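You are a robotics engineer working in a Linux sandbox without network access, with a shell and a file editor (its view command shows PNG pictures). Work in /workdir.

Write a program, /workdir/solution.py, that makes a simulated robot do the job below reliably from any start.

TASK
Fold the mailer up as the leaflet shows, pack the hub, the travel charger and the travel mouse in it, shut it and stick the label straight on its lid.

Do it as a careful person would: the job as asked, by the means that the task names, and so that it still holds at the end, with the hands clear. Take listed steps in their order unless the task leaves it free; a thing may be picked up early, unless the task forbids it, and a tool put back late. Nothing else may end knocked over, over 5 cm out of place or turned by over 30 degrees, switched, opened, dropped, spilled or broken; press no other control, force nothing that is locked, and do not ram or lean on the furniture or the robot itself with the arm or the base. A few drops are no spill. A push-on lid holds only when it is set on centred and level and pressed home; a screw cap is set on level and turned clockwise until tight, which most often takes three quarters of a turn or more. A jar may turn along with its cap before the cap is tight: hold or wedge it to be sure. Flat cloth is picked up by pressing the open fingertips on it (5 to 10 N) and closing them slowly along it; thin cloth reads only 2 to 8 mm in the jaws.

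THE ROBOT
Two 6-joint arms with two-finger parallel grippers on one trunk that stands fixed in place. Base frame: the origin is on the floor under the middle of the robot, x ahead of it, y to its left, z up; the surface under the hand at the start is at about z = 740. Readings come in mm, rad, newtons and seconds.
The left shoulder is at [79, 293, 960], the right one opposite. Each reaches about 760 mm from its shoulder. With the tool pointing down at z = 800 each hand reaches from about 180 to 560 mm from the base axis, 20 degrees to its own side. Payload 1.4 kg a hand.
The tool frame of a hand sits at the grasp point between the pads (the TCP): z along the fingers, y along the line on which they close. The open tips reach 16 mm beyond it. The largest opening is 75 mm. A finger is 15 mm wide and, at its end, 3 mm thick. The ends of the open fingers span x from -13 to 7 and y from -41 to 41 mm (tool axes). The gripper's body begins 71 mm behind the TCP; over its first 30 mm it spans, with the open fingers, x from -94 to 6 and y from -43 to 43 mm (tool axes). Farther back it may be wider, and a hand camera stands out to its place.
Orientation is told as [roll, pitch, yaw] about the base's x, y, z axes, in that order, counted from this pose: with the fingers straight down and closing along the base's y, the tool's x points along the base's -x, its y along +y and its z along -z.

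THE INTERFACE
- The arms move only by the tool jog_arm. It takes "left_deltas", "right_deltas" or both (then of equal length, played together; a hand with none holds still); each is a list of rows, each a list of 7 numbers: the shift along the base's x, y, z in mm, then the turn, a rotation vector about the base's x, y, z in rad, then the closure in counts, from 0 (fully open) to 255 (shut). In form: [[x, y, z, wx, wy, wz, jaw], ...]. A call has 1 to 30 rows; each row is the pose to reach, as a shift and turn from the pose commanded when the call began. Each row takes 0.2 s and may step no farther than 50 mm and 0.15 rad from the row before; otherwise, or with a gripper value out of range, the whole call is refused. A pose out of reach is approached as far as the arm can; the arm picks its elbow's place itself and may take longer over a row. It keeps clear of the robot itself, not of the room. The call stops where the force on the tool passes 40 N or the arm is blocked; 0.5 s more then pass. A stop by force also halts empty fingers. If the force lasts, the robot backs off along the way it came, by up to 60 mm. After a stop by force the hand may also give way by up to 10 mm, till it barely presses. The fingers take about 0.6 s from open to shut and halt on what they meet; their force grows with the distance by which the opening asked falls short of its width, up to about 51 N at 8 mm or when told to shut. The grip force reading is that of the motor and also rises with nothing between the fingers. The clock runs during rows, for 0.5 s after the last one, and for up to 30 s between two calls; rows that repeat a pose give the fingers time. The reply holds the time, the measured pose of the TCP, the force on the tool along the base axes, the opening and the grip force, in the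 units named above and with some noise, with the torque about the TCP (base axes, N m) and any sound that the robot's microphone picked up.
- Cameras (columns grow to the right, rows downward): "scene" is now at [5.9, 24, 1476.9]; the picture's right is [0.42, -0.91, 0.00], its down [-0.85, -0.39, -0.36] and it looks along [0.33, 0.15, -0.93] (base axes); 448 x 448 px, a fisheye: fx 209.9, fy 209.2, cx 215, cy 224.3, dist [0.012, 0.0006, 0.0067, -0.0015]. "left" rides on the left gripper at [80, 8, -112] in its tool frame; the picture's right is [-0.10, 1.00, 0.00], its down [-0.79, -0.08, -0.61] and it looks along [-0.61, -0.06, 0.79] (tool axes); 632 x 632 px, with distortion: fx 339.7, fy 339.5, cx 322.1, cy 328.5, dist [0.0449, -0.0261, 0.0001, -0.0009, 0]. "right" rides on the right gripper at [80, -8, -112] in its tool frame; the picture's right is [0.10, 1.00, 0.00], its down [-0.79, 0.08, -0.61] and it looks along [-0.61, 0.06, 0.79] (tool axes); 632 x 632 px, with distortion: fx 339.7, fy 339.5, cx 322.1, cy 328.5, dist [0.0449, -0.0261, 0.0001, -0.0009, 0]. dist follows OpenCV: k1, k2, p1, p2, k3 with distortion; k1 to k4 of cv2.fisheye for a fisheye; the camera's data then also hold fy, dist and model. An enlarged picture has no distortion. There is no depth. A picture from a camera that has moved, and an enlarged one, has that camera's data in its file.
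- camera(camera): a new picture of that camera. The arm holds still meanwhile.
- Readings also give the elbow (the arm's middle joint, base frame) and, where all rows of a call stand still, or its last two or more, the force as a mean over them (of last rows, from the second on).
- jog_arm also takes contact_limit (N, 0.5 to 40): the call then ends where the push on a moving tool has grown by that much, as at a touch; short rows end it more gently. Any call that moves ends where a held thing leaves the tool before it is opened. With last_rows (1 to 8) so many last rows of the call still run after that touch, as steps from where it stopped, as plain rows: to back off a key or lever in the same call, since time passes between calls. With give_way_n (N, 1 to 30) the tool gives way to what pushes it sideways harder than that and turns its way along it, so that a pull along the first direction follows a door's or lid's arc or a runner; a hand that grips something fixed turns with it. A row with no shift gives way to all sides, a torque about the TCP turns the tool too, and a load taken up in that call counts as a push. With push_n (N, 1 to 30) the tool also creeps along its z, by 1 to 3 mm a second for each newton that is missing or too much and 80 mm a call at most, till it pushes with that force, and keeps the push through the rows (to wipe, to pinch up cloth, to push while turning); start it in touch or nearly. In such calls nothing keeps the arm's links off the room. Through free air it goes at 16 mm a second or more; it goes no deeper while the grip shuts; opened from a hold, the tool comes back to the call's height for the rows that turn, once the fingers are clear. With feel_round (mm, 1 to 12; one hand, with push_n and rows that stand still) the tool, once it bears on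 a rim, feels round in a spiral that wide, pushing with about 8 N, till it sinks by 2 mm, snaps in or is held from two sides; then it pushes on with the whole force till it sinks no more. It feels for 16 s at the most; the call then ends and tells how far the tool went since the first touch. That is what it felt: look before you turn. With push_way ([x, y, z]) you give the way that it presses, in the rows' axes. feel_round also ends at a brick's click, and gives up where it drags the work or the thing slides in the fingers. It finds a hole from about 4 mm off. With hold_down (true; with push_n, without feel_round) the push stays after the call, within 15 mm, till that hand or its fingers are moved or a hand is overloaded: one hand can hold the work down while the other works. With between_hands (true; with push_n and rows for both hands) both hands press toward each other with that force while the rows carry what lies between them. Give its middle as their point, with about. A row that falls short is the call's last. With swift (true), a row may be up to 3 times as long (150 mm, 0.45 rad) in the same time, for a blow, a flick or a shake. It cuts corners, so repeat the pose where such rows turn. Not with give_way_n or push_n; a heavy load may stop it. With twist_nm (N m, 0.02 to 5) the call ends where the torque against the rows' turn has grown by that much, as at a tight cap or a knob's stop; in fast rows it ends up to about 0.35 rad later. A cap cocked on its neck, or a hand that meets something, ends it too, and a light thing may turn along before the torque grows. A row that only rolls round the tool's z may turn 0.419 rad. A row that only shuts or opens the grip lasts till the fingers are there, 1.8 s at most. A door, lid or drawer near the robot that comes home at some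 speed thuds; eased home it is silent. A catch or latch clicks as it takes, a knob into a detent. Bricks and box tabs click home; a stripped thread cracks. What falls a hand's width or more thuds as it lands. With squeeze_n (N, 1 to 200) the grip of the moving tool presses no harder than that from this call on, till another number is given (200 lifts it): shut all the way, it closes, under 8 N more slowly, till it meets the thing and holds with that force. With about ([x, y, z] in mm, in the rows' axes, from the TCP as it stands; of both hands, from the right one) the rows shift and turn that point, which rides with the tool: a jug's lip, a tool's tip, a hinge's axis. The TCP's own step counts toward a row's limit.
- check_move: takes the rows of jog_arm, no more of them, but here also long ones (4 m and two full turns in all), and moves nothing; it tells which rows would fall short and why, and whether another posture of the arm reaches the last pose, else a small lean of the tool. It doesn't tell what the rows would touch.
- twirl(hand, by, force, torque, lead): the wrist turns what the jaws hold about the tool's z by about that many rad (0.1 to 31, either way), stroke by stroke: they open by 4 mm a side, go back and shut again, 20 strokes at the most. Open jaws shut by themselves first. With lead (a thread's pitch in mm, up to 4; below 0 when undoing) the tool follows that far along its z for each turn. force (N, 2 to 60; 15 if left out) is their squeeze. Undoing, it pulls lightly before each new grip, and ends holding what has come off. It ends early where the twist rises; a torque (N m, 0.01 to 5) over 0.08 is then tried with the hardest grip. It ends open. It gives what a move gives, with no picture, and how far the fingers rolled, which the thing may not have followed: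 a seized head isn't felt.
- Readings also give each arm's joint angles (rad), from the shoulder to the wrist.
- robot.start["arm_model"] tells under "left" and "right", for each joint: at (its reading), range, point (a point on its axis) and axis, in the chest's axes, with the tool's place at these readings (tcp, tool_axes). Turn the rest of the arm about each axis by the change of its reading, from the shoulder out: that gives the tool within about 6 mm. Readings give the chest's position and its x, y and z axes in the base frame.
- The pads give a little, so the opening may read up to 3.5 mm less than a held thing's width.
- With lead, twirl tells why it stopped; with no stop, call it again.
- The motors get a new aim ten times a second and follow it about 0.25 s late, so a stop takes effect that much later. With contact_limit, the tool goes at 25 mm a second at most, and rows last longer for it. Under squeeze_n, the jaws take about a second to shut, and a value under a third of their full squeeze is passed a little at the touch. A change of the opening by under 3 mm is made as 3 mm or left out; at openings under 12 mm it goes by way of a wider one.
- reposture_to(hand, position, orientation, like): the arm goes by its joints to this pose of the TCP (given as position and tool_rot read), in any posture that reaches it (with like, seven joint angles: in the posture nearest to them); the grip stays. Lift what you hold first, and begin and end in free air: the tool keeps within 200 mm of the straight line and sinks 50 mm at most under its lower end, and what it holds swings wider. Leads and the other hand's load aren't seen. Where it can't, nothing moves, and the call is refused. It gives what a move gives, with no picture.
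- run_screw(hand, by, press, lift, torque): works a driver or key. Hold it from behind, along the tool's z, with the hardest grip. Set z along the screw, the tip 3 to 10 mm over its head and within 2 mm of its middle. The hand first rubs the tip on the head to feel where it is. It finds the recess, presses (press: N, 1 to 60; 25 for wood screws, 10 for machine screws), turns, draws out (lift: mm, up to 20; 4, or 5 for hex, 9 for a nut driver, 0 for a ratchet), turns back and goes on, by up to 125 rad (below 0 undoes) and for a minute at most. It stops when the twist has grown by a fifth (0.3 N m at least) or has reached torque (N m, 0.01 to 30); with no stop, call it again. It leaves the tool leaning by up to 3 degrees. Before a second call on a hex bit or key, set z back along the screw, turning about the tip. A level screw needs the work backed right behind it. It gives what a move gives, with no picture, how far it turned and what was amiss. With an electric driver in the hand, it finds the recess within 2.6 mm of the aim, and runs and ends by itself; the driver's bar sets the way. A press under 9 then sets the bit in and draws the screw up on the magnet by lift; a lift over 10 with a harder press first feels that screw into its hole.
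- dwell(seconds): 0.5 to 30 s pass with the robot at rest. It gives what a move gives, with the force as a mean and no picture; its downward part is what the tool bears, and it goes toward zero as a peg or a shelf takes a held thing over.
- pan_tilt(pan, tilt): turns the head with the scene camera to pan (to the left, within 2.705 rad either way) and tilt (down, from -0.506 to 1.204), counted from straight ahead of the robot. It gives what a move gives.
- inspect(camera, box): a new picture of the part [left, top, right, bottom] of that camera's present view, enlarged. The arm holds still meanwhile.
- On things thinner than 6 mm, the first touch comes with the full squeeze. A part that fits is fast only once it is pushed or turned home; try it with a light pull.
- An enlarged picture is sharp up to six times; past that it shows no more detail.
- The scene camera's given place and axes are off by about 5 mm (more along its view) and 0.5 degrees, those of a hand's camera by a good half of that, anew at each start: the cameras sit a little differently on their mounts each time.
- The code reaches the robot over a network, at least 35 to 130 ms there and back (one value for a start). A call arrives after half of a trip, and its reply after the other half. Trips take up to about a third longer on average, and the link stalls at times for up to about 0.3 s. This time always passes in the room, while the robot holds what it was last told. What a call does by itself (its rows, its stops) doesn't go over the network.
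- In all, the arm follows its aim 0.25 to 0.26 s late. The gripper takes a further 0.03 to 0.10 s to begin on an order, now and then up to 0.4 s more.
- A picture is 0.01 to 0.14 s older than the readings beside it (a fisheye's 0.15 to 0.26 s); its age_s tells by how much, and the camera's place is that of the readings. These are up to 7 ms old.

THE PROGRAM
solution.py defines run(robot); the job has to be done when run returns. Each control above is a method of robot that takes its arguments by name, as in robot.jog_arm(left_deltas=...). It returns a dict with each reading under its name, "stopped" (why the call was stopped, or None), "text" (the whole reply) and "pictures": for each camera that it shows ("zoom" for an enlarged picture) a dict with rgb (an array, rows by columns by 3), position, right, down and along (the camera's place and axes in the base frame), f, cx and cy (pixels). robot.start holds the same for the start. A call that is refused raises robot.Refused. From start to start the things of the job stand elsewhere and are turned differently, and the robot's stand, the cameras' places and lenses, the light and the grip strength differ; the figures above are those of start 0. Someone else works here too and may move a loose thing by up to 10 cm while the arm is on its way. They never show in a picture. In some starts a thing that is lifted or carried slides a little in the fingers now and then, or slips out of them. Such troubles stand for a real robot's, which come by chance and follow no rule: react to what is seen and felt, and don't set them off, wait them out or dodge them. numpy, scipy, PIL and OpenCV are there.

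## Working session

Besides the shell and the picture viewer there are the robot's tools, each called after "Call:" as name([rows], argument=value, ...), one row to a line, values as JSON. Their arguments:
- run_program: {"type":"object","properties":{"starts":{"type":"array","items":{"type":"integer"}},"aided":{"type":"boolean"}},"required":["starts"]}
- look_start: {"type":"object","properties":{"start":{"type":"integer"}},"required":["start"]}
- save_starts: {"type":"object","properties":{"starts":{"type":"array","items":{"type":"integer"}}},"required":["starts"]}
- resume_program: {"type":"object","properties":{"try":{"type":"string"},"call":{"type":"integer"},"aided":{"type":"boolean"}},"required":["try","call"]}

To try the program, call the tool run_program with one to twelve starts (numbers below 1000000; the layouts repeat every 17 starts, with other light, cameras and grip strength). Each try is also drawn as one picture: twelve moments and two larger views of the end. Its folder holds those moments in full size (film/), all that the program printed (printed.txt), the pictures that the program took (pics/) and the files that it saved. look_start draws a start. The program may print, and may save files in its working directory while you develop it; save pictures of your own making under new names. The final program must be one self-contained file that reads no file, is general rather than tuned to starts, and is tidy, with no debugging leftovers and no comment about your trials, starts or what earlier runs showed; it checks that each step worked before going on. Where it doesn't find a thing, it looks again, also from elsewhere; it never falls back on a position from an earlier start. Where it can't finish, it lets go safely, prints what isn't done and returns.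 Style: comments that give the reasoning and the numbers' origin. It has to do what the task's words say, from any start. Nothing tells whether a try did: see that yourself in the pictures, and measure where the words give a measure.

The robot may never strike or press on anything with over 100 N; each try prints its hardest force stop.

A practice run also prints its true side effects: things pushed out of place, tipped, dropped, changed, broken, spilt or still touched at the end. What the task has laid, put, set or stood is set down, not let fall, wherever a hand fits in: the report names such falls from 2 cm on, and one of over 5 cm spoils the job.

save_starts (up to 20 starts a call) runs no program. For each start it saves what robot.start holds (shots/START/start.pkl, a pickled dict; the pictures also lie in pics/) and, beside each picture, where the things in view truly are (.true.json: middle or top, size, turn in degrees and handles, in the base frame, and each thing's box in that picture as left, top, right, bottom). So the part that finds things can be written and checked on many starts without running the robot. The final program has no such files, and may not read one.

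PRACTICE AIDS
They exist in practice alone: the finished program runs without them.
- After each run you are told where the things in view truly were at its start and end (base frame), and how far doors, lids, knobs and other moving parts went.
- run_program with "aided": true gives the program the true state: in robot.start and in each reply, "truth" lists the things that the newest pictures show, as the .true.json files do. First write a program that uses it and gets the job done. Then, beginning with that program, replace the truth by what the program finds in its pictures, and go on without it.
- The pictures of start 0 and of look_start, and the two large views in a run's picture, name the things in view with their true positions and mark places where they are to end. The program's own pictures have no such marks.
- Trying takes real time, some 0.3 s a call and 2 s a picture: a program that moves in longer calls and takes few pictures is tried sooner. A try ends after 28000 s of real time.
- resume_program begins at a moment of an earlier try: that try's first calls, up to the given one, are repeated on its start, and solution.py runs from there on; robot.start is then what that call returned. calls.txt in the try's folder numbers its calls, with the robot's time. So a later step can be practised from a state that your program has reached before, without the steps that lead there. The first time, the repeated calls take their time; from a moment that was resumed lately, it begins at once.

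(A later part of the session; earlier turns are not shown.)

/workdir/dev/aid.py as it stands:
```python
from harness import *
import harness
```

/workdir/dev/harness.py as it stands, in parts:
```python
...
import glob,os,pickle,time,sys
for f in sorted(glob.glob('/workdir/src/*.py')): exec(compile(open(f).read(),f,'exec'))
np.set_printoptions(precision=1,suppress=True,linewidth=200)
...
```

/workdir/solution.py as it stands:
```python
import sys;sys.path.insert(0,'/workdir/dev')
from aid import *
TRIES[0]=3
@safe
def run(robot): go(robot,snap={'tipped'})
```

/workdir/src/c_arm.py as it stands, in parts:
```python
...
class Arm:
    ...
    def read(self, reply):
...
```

```bash
cd /workdir && cat src/d_blank.py src/d_sight.py src/e_pack.py; cp -r src old/src_ctx13
```

```text
# ---------------------------------------------------------------- the flat blank as a gauge
# The blank's outline is large, flat and known, so a picture of it tells where the camera was.

CELL = 4.0                          # the table is mapped in cells of this size, over the arms' reach
MAP_X, MAP_Y = np.arange(120, 800, CELL), np.arange(-680, 600, CELL)
# Logarithms of red/blue and red/green of the brown card, over those of the grey table.
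CARD_TINT = np.array([0.52, 0.20])
# The corner of each open fingertip that is topmost in the hand camera's picture.
FINGER_ENDS = np.array([[5.5, -39.7, -0.3], [5.5, 39.7, -0.3]])


def grid(xs, ys, z):
    x, y = np.meshgrid(xs, ys, indexing="ij")
    return np.stack([x, y, np.full(x.shape, z)], -1)


def tints(logs):
    return np.stack([logs[..., 0] - logs[..., 2], logs[..., 0] - logs[..., 1]], -1)


def spot_blank(picture):
    """(x, y, heading) of the blank to a cell and a few degrees, and how much of it was seen."""
    tint = tints(picture.sample(picture.logs(), grid(MAP_X, MAP_Y, TABLE_Z)))
    middle = tint[(MAP_X > 320) & (MAP_X < 680)][:, abs(MAP_Y + 50) < 450].reshape(-1, 2)
    tint -= np.nanpercentile(middle, 35, axis=0)
    card = (np.linalg.norm((tint - CARD_TINT) / [0.28, 0.10], axis=-1) < 1).astype(np.float32)
    reach = int(310 / CELL)
    card = cv2.copyMakeBorder(card, reach, reach, reach, reach, cv2.BORDER_CONSTANT)
    best = (0.0, None)
    for heading in range(-180, 180, 3):
        corners = OUTLINE @ about(UP, heading)[:2, :2].T / CELL + reach
        shape = cv2.fillPoly(np.zeros((2 * reach + 1,) * 2, np.float32), [corners[:, ::-1].round().astype(np.int32)], 1)
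        # Card just outside the outline counts against a place.
        score = cv2.matchTemplate(card, (2 * shape - cv2.dilate(shape, np.ones((9, 9)))) / shape.sum(), cv2.TM_CCORR)
        i, j = np.unravel_index(score.argmax(), score.shape)
        if score[i, j] > best[0]:
            best = (score[i, j], np.array([MAP_X[i], MAP_Y[j], heading]))
    return best[1], best[0]


def find_outline(picture, logs, camera, reach):
    """Outline points of the blank, the pixels within reach where brown turns to grey, and the normals."""
    points, normals = edge_points(OUTLINE, 6.0)
    # Of a cut edge that faces the camera it is the lower rim that borders on the table.
    points[:, 2] = np.where(np.sum((camera[:3, 3] - points) * normals, 1) > 0, 0, CARD)
    at = picture.pixels(points, camera)
    along = picture.pixels(points + np.cross(UP, normals), camera) - at
    across = unit(np.c_[-along[:, 1], along[:, 0]])
    steps = np.arange(-reach - 4, reach + 4.1, 0.5)
    lines = np.moveaxis(at[:, None] + across[:, None] * steps[:, None], -1, 0)[::-1]
    brown = map_coordinates(logs[..., 0] - logs[..., 2], lines, order=1, cval=np.nan)
    light = map_coordinates(logs[..., 1], lines, order=1)
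    kernel = -np.arange(-8, 9) * np.exp(-np.arange(-8, 9) ** 2 / 12.5)
    drop = np.nan_to_num(sliding_window_view(brown, 17, 1) @ (kernel / kernel[:8].sum()))
    drop[light[:, 16:] < light[:, :-16] - 0.35] = 0         # that is the edge of a dark finger
    rows, top = np.arange(len(at)), drop.argmax(1).clip(1, drop.shape[1] - 2)
    before, peak, after = (drop[rows, top + k] for k in (-1, 0, 1))
    fine = 0.5 * (before - after) / (before - 2 * peak + after - 1e-9)
    good = (peak > 0.15) & (abs(fine) <= 0.6) & (before > 0) & (after > 0)
    # In the logarithms a blurred edge lies 0.3 pixels inside the card.
    found = at + across * (steps[top + 8] + fine / 2 + 0.3)[:, None]
    return points[good], found[good], across[good]


def fit_outline(picture, camera_for, spread, reaches):
    """Fit the numbers that camera_for turns into the camera's pose in the blank's frame.

    Returns them with the covariance of that pose, or None if the outline wasn't found."""
    logs, spread = picture.logs(), np.asarray(spread, float)
    numbers = np.zeros(len(spread))
    for reach in reaches:
        points, found, across = find_outline(picture, logs, camera_for(numbers), reach)
        if len(points) < 70:                                # of some 250
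            return None

        def misses(camera):
            return np.sum((picture.pixels(points, camera) - found) * across, 1)
        numbers = least_squares(lambda x: np.r_[misses(camera_for(x)), x / spread * reach ** 2 / 200], numbers,
                                loss="cauchy", f_scale=reach / 5, x_scale=spread, ftol=1e-4).x
    camera = camera_for(numbers)
    if np.median(abs(misses(camera))) > 0.6:
        return None
    slopes = np.array([(misses(camera @ nudge(step)) - misses(camera)) / 1e-4 for step in 1e-4 * np.eye(6)])
    return numbers, np.linalg.inv(slopes @ slopes.T) * 0.5 ** 2


def finger_end(picture, near):
    """The pixel at the top of the dark fingertip near the given one; None against a dark ground."""
    zoom, half = 4, 16
    left, top = int(near[0]) - half, int(near[1]) - half
    patch = picture.rgb[top:top + 2 * half + 8, left:left + 2 * half].mean(-1)
    patch = cv2.resize(patch, None, fx=zoom, fy=zoom, interpolation=cv2.INTER_CUBIC)
    dark, light = np.percentile(patch[-8 * zoom:], 10), np.percentile(patch, 60)
    if light < 1.6 * dark:
        return None
    _, blobs, stats, _ = cv2.connectedComponentsWithStats((patch < (dark + light) / 2).astype(np.uint8))
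    finger = 1 + stats[1:, cv2.CC_STAT_AREA].argmax()
    row = stats[finger, cv2.CC_STAT_TOP]
    columns = np.nonzero(blobs[row:row + 3 * zoom] == finger)[1]
    return np.array([left + (columns.mean() + 0.5) / zoom, top + row / zoom]) - 0.5 if row else None


def sight_blank(arm, picture, blank):
    """Learn about an arm's errors from its camera's picture of the blank, which lies at a known pose."""
    ends = [finger_end(picture, near) for near in picture.pixels(FINGER_ENDS, arm.camera_seat())]
    if all(end is not None for end in ends):
        arm.finger_ends.append(ends)
    guess = invert(blank) @ picture.frame
    # At first the camera may be off by 8 degrees, which is 48 pixels.
    reaches = (50, 40, 30, 20, 10, 5, 3, 3) if len(arm.sightings) < 3 else (20, 10, 5, 3, 3)
    fit = fit_outline(picture, lambda x: guess @ nudge(x), [10, 10, 10, 0.08, 0.08, 0.08], reaches)
    if fit is None:
        return False
    # The model of the arm is itself good to 0.3 mm and a thousandth of a rad.
    weights = np.linalg.cholesky(np.linalg.inv(fit[1] + np.diag([0.3] * 3 + [0.001] * 3) ** 2)).T
    arm.sightings.append((arm.joints - arm.slack, invert(blank @ guess @ nudge(fit[0])), weights))

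    def misses(errors):
        seat, out = arm.camera_seat(errors), [(errors - USUAL) / SPREAD]
        for joints, into_camera, weight in arm.sightings:
            off = into_camera @ arm.tip_at(joints, errors) @ seat
            out.append(weight @ np.r_[off[:3, 3], off[2, 1], off[0, 2], off[1, 0]])
        if arm.finger_ends:
            out.append((picture.pixels(FINGER_ENDS, seat) - np.median(arm.finger_ends, 0)).ravel() / 0.3)
        return np.concatenate(out)
    arm.errors = least_squares(misses, arm.errors, loss="soft_l1", f_scale=2, x_scale=SPREAD, ftol=1e-3).x
    return True



# ---------------------------------------------------------------- the things on the table

# Length, width, heights of the rim that faces the camera and of the far one, and how square the
# outline is (2 would be an ellipse); then light and the two tints over those of the table.
LOOKS = {
    "hub": (105, 34, 2, 17, 50, (-0.03, -0.08, -0.03)),
    "travel charger": (64, 44, 2, 19, 50, (0.35, -0.04, -0.02)),
    "travel mouse": (95, 55, 10, 10, 2.5, (-0.70, -0.48, -0.18)),
    "label": (91, 102, 75, 75, 50, (0.44, -0.04, -0.02))}
FEEDER = rectangle(-46, 98, -60, 60)        # with the label on it, from the label's middle
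GOODS = ("hub", "travel charger", "travel mouse")
GOODS_HEIGHT = 23.0
LOW, TALL = 45.0, 82.0              # heights allowed for a small thing that has to stay, and for a large one
SURE, LIKELY = 0.35, 0.22           # a thing in plain view has a likeness of 0.4 to 0.7


def footprint(name, place, margin=0.0):
    x, y = np.array(LOOKS[name][:2]) / 2 + margin
    return placed(place, rectangle(-x, x, -y, y))


def colours(picture, blur=0.8):
    logs = picture.logs(blur)
    return np.dstack([logs[..., 1], tints(logs)])


def disc(radius):
    return cv2.getStructuringElement(cv2.MORPH_ELLIPSE, (2 * int(radius / CELL) + 1,) * 2)


def cells(points):
    """The indices of the table's map for points."""
    at = ((np.asarray(points)[..., :2] - [MAP_X[0], MAP_Y[0]]) / CELL).round().astype(int)
    return tuple(np.moveaxis(at.clip(0, [len(MAP_X) - 1, len(MAP_Y) - 1]), -1, 0))


def patch(corners):
    """The cells of the map within a polygon."""
    return cv2.fillPoly(np.zeros((len(MAP_X), len(MAP_Y)), np.uint8), [np.int32(np.c_[cells(corners)[::-1]])], 1)


def placed(places, points):
    """Points (x, y) of a thing, for each of many places (x, y, heading) of it."""
    places = np.asarray(places, float)[..., None, :]
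    x, y, c, s = *np.transpose(points)[:2], cos(places[..., 2]), sin(places[..., 2])
    return np.stack([places[..., 0] + c * x - s * y, places[..., 1] + s * x + c * y], -1)


def likeness(picture, image, look, spread, places, probe):
    """From 0 to 1 for each place: has it the thing's colour, with a step within probe mm of all four sides?"""
    length, width, low, high, power, colour = look

    def at(points, z):
        flat = placed(places, points)
        return np.nan_to_num(picture.sample(image, np.dstack([flat, TABLE_Z + z + 0 * flat[..., 0]])), nan=9)
    t = np.linspace(-0.8, 0.8, 8)
    bulge = (1 - abs(t) ** power) ** (1 / power)
    rim = np.r_[np.c_[bulge, t], np.c_[-bulge, t], np.c_[t, bulge], np.c_[t, -bulge]] * [length / 2, width / 2]
    out = np.repeat([(1, 0), (-1, 0), (0, 1), (0, -1)], 8, 0)
    facing = np.sum((picture.frame[:2, 3] - placed(places, rim)) * placed(places * [0, 0, 1], out), -1) > 0
    outmost, sides = np.where(facing, low, high), 0
    for z, share in ((outmost, 0.6), (high, 0.4)):
        step = (at(rim + probe * out, z) - at(rim - probe * out, z)).clip(-1, 1)
        step /= np.linalg.norm(step, axis=-1, keepdims=True) + (0.3 if low > 50 else 0.12)
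        # Along a true side the steps are alike, so they are averaged with their signs.
        sides += share * np.linalg.norm(step.reshape(-1, 8, 4, 3).mean(2), axis=-1)
    inside = at(np.r_[0.35 * rim[::4], 0.75 * rim[1::3]], high)
    off = np.sum(((inside - colour) / spread) ** 2, -1)
    near, far = at(rim + 10 * out, outmost), at(rim + 16 * out, outmost)
    # Behind the label lies the black top of its feeder; round the goods the ground is plain.
    setting = far[:, :8, 0] < -0.5 if low > 50 else np.linalg.norm(near - far, axis=-1) < 0.2
    return sides.prod(1) ** 0.125 * np.exp(-off ** 2).mean(1) * setting.mean(1)


def find_thing(picture, ground, look, spots, lenience=1.0):
    """The best likeness of a thing at or near the spots (x, y) in a picture, and its place."""
    image = (colours(picture) - ground).astype(np.float32)
    spread = lenience * ([0.3, 0.15, 0.07] + np.abs(look[5]) / 4)
    # Only spots of its colour are tried, and only those with an edge in every direction.
    rough = cv2.morphologyEx(image[..., 0], cv2.MORPH_GRADIENT, np.ones((5, 5)))
    tops = np.c_[spots, np.full(len(spots), TABLE_Z + look[3])][:, None]
    tops = tops[np.all(abs(picture.sample(cv2.blur(image, (9, 9)), tops)[:, 0] - look[5]) < spread, -1)]
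    rays = np.arange(12, look[0] * 0.75, 2)[:, None] * [[[cos(a), sin(a), 0]] for a in range(0, 360, 60)]
    edged = picture.sample(rough, tops[:, None] + rays).max(-1) > 0.05
    spots = tops[edged.sum(1) >= 5, 0, :2]
    best = (0.0, None)
    if not len(spots):
        return best
    places = np.array([np.c_[spots, np.full(len(spots), heading)] for heading in range(-90, 90, 9)])
    scores = np.concatenate([likeness(picture, image, look, spread, row, 4.0) for row in places])
    around = np.mgrid[-2:3, -2:3, -2:3].reshape(3, -1).T
    for place in places.reshape(-1, 3)[np.argsort(-scores)[:4]]:
        for step, probe in ((2.5, 2.5), (1.0, 1.5), (0.4, 1.2)):
            scores = likeness(picture, image, look, spread, place + step * around, probe)
            place = place + step * around[scores.argmax()]
        if scores.max() > best[0]:
            best = (scores.max(), place)
    return best


def map_table(pictures, blank):
    """The colour of the table, and the cells in which it is bare all the way to the blank."""
    points = grid(MAP_X, MAP_Y, TABLE_Z)
    layers = np.full(points.shape[:2] + (4,), np.nan, np.float32)
    for picture in pictures:
        image = colours(picture, 1.5)
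        rough = cv2.morphologyEx(image[..., 0], cv2.MORPH_GRADIENT, np.ones((5, 5)))
        seen = picture.sample(np.dstack([image, rough]), points)
        layers = np.where(np.isnan(seen[..., :1]), layers, seen)
    ring = cv2.dilate(blank, disc(40)) > cv2.dilate(blank, disc(12))
    ground = np.nanmedian(layers[ring, :3], 0)
    plain = (layers[..., 3] < 0.09) & np.all(abs(layers[..., :3] - ground) < [0.6, 0.14, 0.07], -1)
    _, parts = cv2.connectedComponents(cv2.morphologyEx(plain.astype(np.uint8), cv2.MORPH_OPEN, disc(8)), connectivity=4)
    bare = np.isin(parts, parts[ring]) & (parts > 0)
    return ground, bare.astype(np.uint8)


def find_edge(picture):
    """The x of the table's front edge from a hand's camera over it: the floor beyond is darker."""
    xs, y = np.arange(130, picture.frame[0, 3] + 10), picture.frame[1, 3]
    blue = picture.sample(picture.logs(), grid(xs, np.arange(y - 200, y + 200, 2.0), TABLE_Z))[..., 2]
    rise = np.nan_to_num(blue[2:] - blue[:-2]).clip(-0.4, 0.4).mean(1)
    return xs[rise.argmax() + 1] if rise.max() > 0.06 else None


# ---------------------------------------------------------------- the mailer as it is folded

def arm_balls(arm):
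    """Balls (middle, radius) that cover an arm with its hand."""
    joints, tip = arm.chain(arm.joints)[1], arm.tip
    balls = [(middle, 50) for i in (1, 2, 3) for middle in np.linspace(joints[i], joints[i + 1], 6)]
    return balls + [(carry(tip, ball[:3]), ball[3]) for ball in [
        (-44, 0, -190, 45), (-44, 0, -140, 45), (-44, 0, -90, 55), (87, 0, -139, 25), (40, 0, -135, 15)]]


def table_colour(picture, corners):
    """The table's colour in a picture, from along a polygon that lies mostly on it."""
    around = np.concatenate(np.linspace(corners, np.roll(corners, 1, 0), 8))
    seen = picture.sample(colours(picture), np.c_[around, np.full(len(around), TABLE_Z)])
    seen = seen[seen[:, 0] > np.nanpercentile(seen[:, 0], 80) - 0.4]        # without the dark fingers
    return np.r_[np.median(seen[:, 0]), np.percentile(seen[:, 1:], 30, axis=0)]


def brownness(picture, ground, edge=None, arms=()):
    """1 where a picture shows card, -1 where it doesn't, and 0 where an arm or a dark finger may hide some."""
    image = colours(picture, 0.6) - ground
    share = image[..., 1:] @ CARD_TINT / (CARD_TINT @ CARD_TINT)
    # Card seen at a grazing angle keeps only 0.4 of its tint, so an edge lies at half of what is near.
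    half = np.clip(cv2.blur(cv2.dilate(share, np.ones((7, 7))), (5, 5)) / 2, 0.2, 0.5)
    brown = np.where(share > 2.5, -1, np.clip(2 * share / half - 2, -1, 1))     # beyond 2.5 it is orange
    hidden = cv2.dilate(((image[..., 0] < -0.75) & (share < 0.1)).astype(np.uint8), np.ones((5, 5)))
    for middle, radius in (ball for arm in arms for ball in arm_balls(arm)):
        depth = carry(invert(picture.frame), middle)[2]
        cv2.circle(hidden, picture.pixels(middle).astype(int).tolist(), int(picture.data["f"] * radius / depth), 1, -1)
    if edge:
        # The room's floor beyond the table's edge is brownish too, and the robot's plate hides all up to x = 190.
        beyond = np.c_[rectangle(50, max(edge + 3, 190), -600, 600), [TABLE_Z] * 4]
        cv2.fillConvexPoly(hidden, np.int32(picture.pixels(beyond)), 1)
    return np.where(hidden, 0, brown).astype(np.float32)


def silhouette(picture, place, folds):
    frames = panel_frames(on_table(*place), folds)
    shape = np.zeros(picture.rgb.shape[:2], np.uint8)
    for name, (_, _, _, corners) in PANELS.items():
        slab = np.c_[np.r_[corners, corners], np.repeat([0, CARD], len(corners))]
        hull = cv2.convexHull(np.int32(16 * picture.pixels(carry(frames[name], slab))))
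        cv2.fillConvexPoly(shape, hull, 1, shift=4)
    return shape


def fit_mailer(picture, brown, place, folds, loose):
    """The place, and the angles of the loose panels, with which the mailer's silhouette covers the brown.

    Also returns the share of it that does."""
    def state(x):
        return place + x[:3] * [1, 1, 0.4], {**folds, **{name: folds.get(name, 0) + by for name, by in zip(loose, x[3:])}}

    def score(x):
        # A panel whose angle doesn't show keeps the one expected.
        return brown[silhouette(picture, *state(x)) > 0].sum() - 2 * abs(x[3:]).sum()
    ways = np.eye(3 + len(loose))
    x = climb(score, np.r_[ways, -np.diff(ways[3:], axis=0)])       # next panels may turn against each other
    covered = brown[silhouette(picture, *state(x)) > 0]
    return *state(x), np.sum(covered > 0) / max(np.sum(covered != 0), 0.3 * len(covered), 1)


# ---------------------------------------------------------------- the goods

# For each thing: the hand that packs it, that hand's lean along it and roll about it, its heading in the
# box, and the places where it passes the rim, lands and stays. Lean and roll keep the hand off the upright
# lid. All three end toward the back, as the tuck flap needs 3 mm inside the front wall.
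Berth = namedtuple("Berth", "side lean roll heading entry landing place")
BERTHS = {
    "hub": Berth(LEFT, 22, 18, -90, (12, -26), (32, -42), (33, -42)),
    "travel charger": Berth(RIGHT, 20, 0, 0, (-14, -40), (-27, -43), (-18, -43)),
    "travel mouse": Berth(LEFT, 32, 0, 0, (0, 42), (0, 46), (2, 46))}
GRIP_HEIGHT = 3.0                   # of the fingers' lowest corner over what a thing lies on


def grasp(name, place, lean, skew=0.0, roll=0.0):
    """The pose of a hand that holds a thing across its width, leant along it and rolled about it."""
    height = GRIP_HEIGHT + 6 * sin(lean) + (LOOKS[name][1] + 16) / 2 * abs(sin(roll))
    return on_table(*place) @ pose([0, 0, height], about(UP, skew) @ about([1, 0, 0], roll) @ hand(0, lean))


def above(target):
    """From here the hand's camera sees a thing between the open fingers."""
    return pose(25 * UP) @ target @ pose([0, 0, -45])


class Packer(Mover):
    def choose_grasp(self, name, place, packing):
        """(cost, arm, the thing's place with the heading that the hand takes, lean, skew, roll)."""
        heights, best = self.heights_but(name), (np.inf,)
        if packing:
            ways = [(0, BERTHS[name].side, BERTHS[name].lean, 0, 0)]
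        else:
            # Far things can only be taken askew or rolled; they then turn as the jaws shut.
            skews = (0, 20, -20, 35, -35) if name == "hub" else (0, 15, -15)
            rolls = (0,) if name == "travel mouse" else (0, 10, -10)        # a raised finger slips off its dome
            ways = sorted((abs(lean - 20) / 5 + abs(skew) / 2 + abs(roll) + 60 * (side != BERTHS[name].side), side, lean, skew, roll)
                          for side in SIDES for lean in (0, 20, 40) for skew in skews for roll in rolls)
        for cost, side, *way in ways:
            for flip in (0, 180) if cost < best[0] else ():
                arm, turned = self.arms[side], place + [0, 0, flip]
                target = grasp(name, turned, *way)
                total = cost + 25 * (hindrance(arm, target, LOOKS[name][1] + 4, heights) + hindrance(arm, above(target), 75, heights))
                if total < best[0]:
                    best = (total, arm, turned, *way)
        return best

    def sight(self, arm, name):
        """Look at a thing with the hand's camera. Returns how far it is from where it was thought to be."""
        picture, place = self.look_from(arm), self.things[name]
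        ground = table_colour(picture, footprint(name, place, 22 + LOOKS[name][2] * 0.8))
        score, found = find_thing(picture, ground, LOOKS[name], place[:2] + np.mgrid[-12:13:4, -12:13:4].reshape(2, -1).T, 1.6)
        trace(self, "sight", picture, name, score, None if found is None else found - place)
        if score < LIKELY:
            return np.inf
        # The slanted view errs by up to 7 mm and the head's by up to 5, each in its own way, so both count.
        self.things[name] = place + 0.65 * np.r_[found[:2] - place[:2], wrap(found[2] - place[2], 180)]
        return np.linalg.norm(found[:2] - place[:2])

    def holds(self, arm, name):
        return -8 < arm.gap - LOOKS[name][1] < 8

    def pick(self, name, packing):
        """Take a thing up. Returns the hand and its lean, or None if that didn't work."""
        cost, *choice = self.choose_grasp(name, self.things[name], packing)
        self.expect(cost < np.inf, f"the {name} is out of reach")
        arm, place, lean, skew, roll = choice
        view = above(grasp(name, place, lean, skew, roll))
        joints = arm.posture(view)
        self.rise(arm)
        self.play({arm: arm.swing(arm.solve(pose(35 * UP) @ view, joints)[0], FULL_OPENING)})
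        plan = arm.swing(joints)
        self.play({arm: plan + plan[-1:] * 2})
        self.settle(arm)
        if self.sight(arm, name) > 14:
            return None
        place = np.r_[self.things[name][:2], place[2] + wrap(self.things[name][2] - place[2], 180)]
        target, opening = grasp(name, place, lean, skew, roll), min(FULL_OPENING, LOOKS[name][1] + 18 + abs(skew) / 2)
        # Of the 9 mm that each finger has to spare, 4 are given up to keep off a near neighbour.
        room = distances(self.heights_but(name))[cells(carry(target, np.outer(SIDES, [0, opening / 2, 0])))].clip(4, 16)
        target = target @ pose([0, (room[0] - room[1]) / 3, 0])
        self.move(arm, [pose(30 * UP) @ target], 70, opening=opening)
        if self.lower(arm, target):
            self.move(arm, [target] * 6, opening=0, squeeze_n=25)
            trace(self, "gripped", arm)
            if self.holds(arm, name):
                self.move(arm, [pose(12 * UP) @ target, pose(25 * UP) @ target @ pose([0, 0, -25])], 70)
            if self.holds(arm, name):
                return arm, lean
        self.release(arm, opening, pose(35 * UP) @ target, above(target))
        return None

    def lower(self, arm, target):
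        """Go down the last bit to a pose. Returns False where the thing, slid in the fingers, lands early."""
        for height in (7, 0):
            self.move(arm, [pose(height * UP) @ target], 40)
            if arm.tip[2, 3] - arm.aim[2, 3] > 6:
                self.move(arm, [arm.tip], 40)
                return False
        return True

    def release(self, arm, opening, *away):
        self.move(arm, [arm.aim] * 3, opening=min(opening, FULL_OPENING), squeeze_n=200)
        self.move(arm, away, 100)

    def set_aside(self, name, needed):
        """Put a thing down outside the cells needed, turned so that it can be taken for packing."""
        for _ in range(4):
            place = self.things[name]
            if not np.any(needed & patch(footprint(name, place))) and self.choose_grasp(name, place, True)[0] < 30:
                return
            held = self.pick(name, False)
            if held:
                arm, lean = held
                self.things[name] = self.free_spot(name, arm, lean, needed)
                target = grasp(name, self.things[name], lean)
                self.bring(arm, target)
                self.move(arm, [pose(14 * UP) @ target], 70)
                self.lower(arm, target)
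                self.release(arm, LOOKS[name][1] + 16, pose(30 * UP) @ target)
            self.seek(name)
            if held and np.linalg.norm(self.things[name][:2] - target[:2, 3]) < 15 and arm.side == BERTHS[name].side:
                return

    def bring(self, arm, target):
        """Carry a thing to above a pose, no higher than what stands on the way asks for."""
        low = [arm.tip_at(step[0])[:3, 3] for step in arm.swing(arm.posture(pose(45 * UP) @ target))]
        height = max(45, 5 + cv2.dilate(self.heights, disc(50))[cells(low[2:-2] or low)].max())
        self.rise(arm, height=height + GRIP_HEIGHT)
        self.play({arm: arm.swing(arm.solve(pose(height * UP) @ target, arm.posture(pose(45 * UP) @ target))[0])})

    def free_spot(self, name, arm, lean, needed):
        packer, heights = self.arms[BERTHS[name].side], self.heights_but(name)
        spots = self.spots[0][::5]
        out = spots - packer.points[0, :2]
        places = np.concatenate([np.c_[spots, bearing(out.T) + turned] for turned in (0, 40, -40)])
        corners = placed(places, edge_points(footprint(name, (0, 0, 0)), 20)[0])
        room = np.min([distances(needed)[cells(corners)] - 12, distances(heights)[cells(corners)] - 30,
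                       corners[..., 0] - self.edge - 25], axis=(0, 2))
        cost = np.linalg.norm(places[:, :2] - self.things[name][:2], axis=1) + 20 * np.maximum(0, -room)
        reach = np.linalg.norm(places[:, :2] - arm.points[0, :2], axis=1)
        for place in places[np.argsort(cost + 1000 * (reach > 530))]:
            target = grasp(name, place, lean)
            if self.choose_grasp(name, place, True)[0] == 0 and not any(
                    hindrance(arm, at, FULL_OPENING, heights) for at in (target, pose(45 * UP) @ target)):
                return place
        raise Stuck(f"there is no room to put the {name} aside")

    def filled(self):
        """The area of what isn't card in the box, as far as the head sees over the front wall."""
        self.park(*self.arms.values())
        self.survey("lid")
        points = carry(self.box, grid(np.arange(-34, 51, 2), np.arange(-88, 89, 2), 19)).reshape(-1, 3)
        picture = self.look(points)
        return 4 * np.sum(picture.sample(brownness(picture, self.ground), points) <= 0)

    def pack(self, name):
        berth, before = BERTHS[name], self.filled()

        def at(x, y, z):
            tilted = pose([x, y, CARD + z + LOOKS[name][1] / 2 * sin(berth.roll)],
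                          about(UP, berth.heading) @ about([1, 0, 0], berth.roll))
            return self.box @ tilted @ invert(on_table(0, 0, 0)) @ grasp(name, (0, 0, 0), berth.lean)
        for _ in range(5):
            self.set_aside(name, patch(placed(self.place, rectangle(-110, 110, -170, 170))))
            if self.pick(name, True):
                arm, over = self.arms[berth.side], (-20, berth.entry[1], 70)
                self.bring(arm, at(0, arm.side * 230, -CARD))
                self.survey("lid")
                self.move(arm, [at(0, arm.side * 200, 70), at(-20, arm.side * 150, 70), at(*over), at(*berth.entry, 62)], 120)
                self.settle(arm)
                trace(self, "over", arm)
                if self.holds(arm, name):
                    self.move(arm, [at(*berth.entry, 40), at(*berth.landing, 26), at(*berth.landing, 14)], 40)
                    if self.lower(arm, at(*berth.landing, 0)):
                        self.move(arm, [at(*berth.place, 0)], 30)
                    trace(self, "down", arm)
                    self.release(arm, arm.gap + 9, at(*berth.place, 26), at(*berth.entry, 60), pose(20 * UP) @ at(*over))
                self.stand_by(arm)
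            # The least that shows of a thing is the charger's 2000 square mm.
            if self.filled() > before + 900:
                del self.things[name]
                return
            self.seek(name)
        raise Stuck(f"the {name} doesn't get into the box")
```

```bash
cd /workdir && cat > dev/build.py <<'EOF'
"""src/*.py -> one self-contained file (argv[1], default solution.py)"""
import glob,re,sys,ast
parts=[open(f).read().strip('\n') for f in sorted(glob.glob('/workdir/src/*.py'))]
s='\n\n\n'.join(parts)+'\n'
s=re.sub(r'^ *trace\(.*\n','',s,flags=re.M)
assert 'trace' not in s and 'truth' not in s
tree=ast.parse(s)
out=sys.argv[1] if len(sys.argv)>1 else '/workdir/solution.py'
open(out,'w').write(s)
long=[i+1 for i,l in enumerate(s.split('\n')) if len(l)>120]
names=[n.name for n in ast.walk(tree) if isinstance(n,(ast.FunctionDef,ast.ClassDef))]+[t.id for n in tree.body if isinstance(n,ast.Assign) for t in ast.walk(n) if isinstance(t,ast.Name) and isinstance(t.ctx,ast.Store)]+[a.asname or a.name for n in tree.body if isinstance(n,(ast.Import,ast.ImportFrom)) for a in n.names]
unused=[n for n in set(names) if len(re.findall(r'\b'+n+r'\b',s))<2]
for f in ast.walk(tree):
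    if isinstance(f,ast.FunctionDef):
        st={n.id for n in ast.walk(f) if isinstance(n,ast.Name) and isinstance(n.ctx,ast.Store)}|{a.arg for a in f.args.args};ld={n.id for n in ast.walk(f) if isinstance(n,ast.Name) and isinstance(n.ctx,ast.Load)}
        unused+=[f.name+'.'+n for n in st-ld-{'_','self'}]
print(out,s.count('\n'),'lines;',len(long),'long;','unused:',unused)
EOF
python dev/build.py /tmp/x.py; grep -nE '^.{121,}$' src/*.py | grep -v 'trace(' | cut -d: -f1,2 | tr '\n' ' '
```

```text
/tmp/x.py 2165 lines; 45 long; unused: ['TUCK', 'run', 'INNER']
src/b_card.py:47 src/c_arm.py:172 src/d_sight.py:115 src/d_sight.py:179 src/e_bench.py:184 src/e_bench.py:207 src/e_move.py:71 src/e_move.py:151 src/e_move.py:168 src/e_move.py:171 src/e_move.py:196 src/e_pack.py:37 src/e_pack.py:43 src/e_pack.py:52 src/e_pack.py:170 src/e_pack.py:178 src/f_fold.py:22 src/f_fold.py:37 src/f_fold.py:40 src/f_fold.py:44 src/f_fold.py:48 src/f_fold.py:52 src/f_fold.py:56 src/f_fold.py:63 src/f_fold.py:83 src/f_fold.py:103 src/f_fold.py:112 src/f_fold.py:130 src/f_fold.py:142 src/f_fold.py:221 src/f_fold.py:240 src/f_fold.py:248 src/f_fold.py:257 src/f_fold.py:270 src/g_shut.py:27 src/g_shut.py:32 src/g_shut.py:38 src/g_shut.py:97 src/h_label.py:17 src/h_label.py:26 src/h_label.py:52 src/h_label.py:67 src/h_label.py:77 src/i_job.py:19 src/i_job.py:26 
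```

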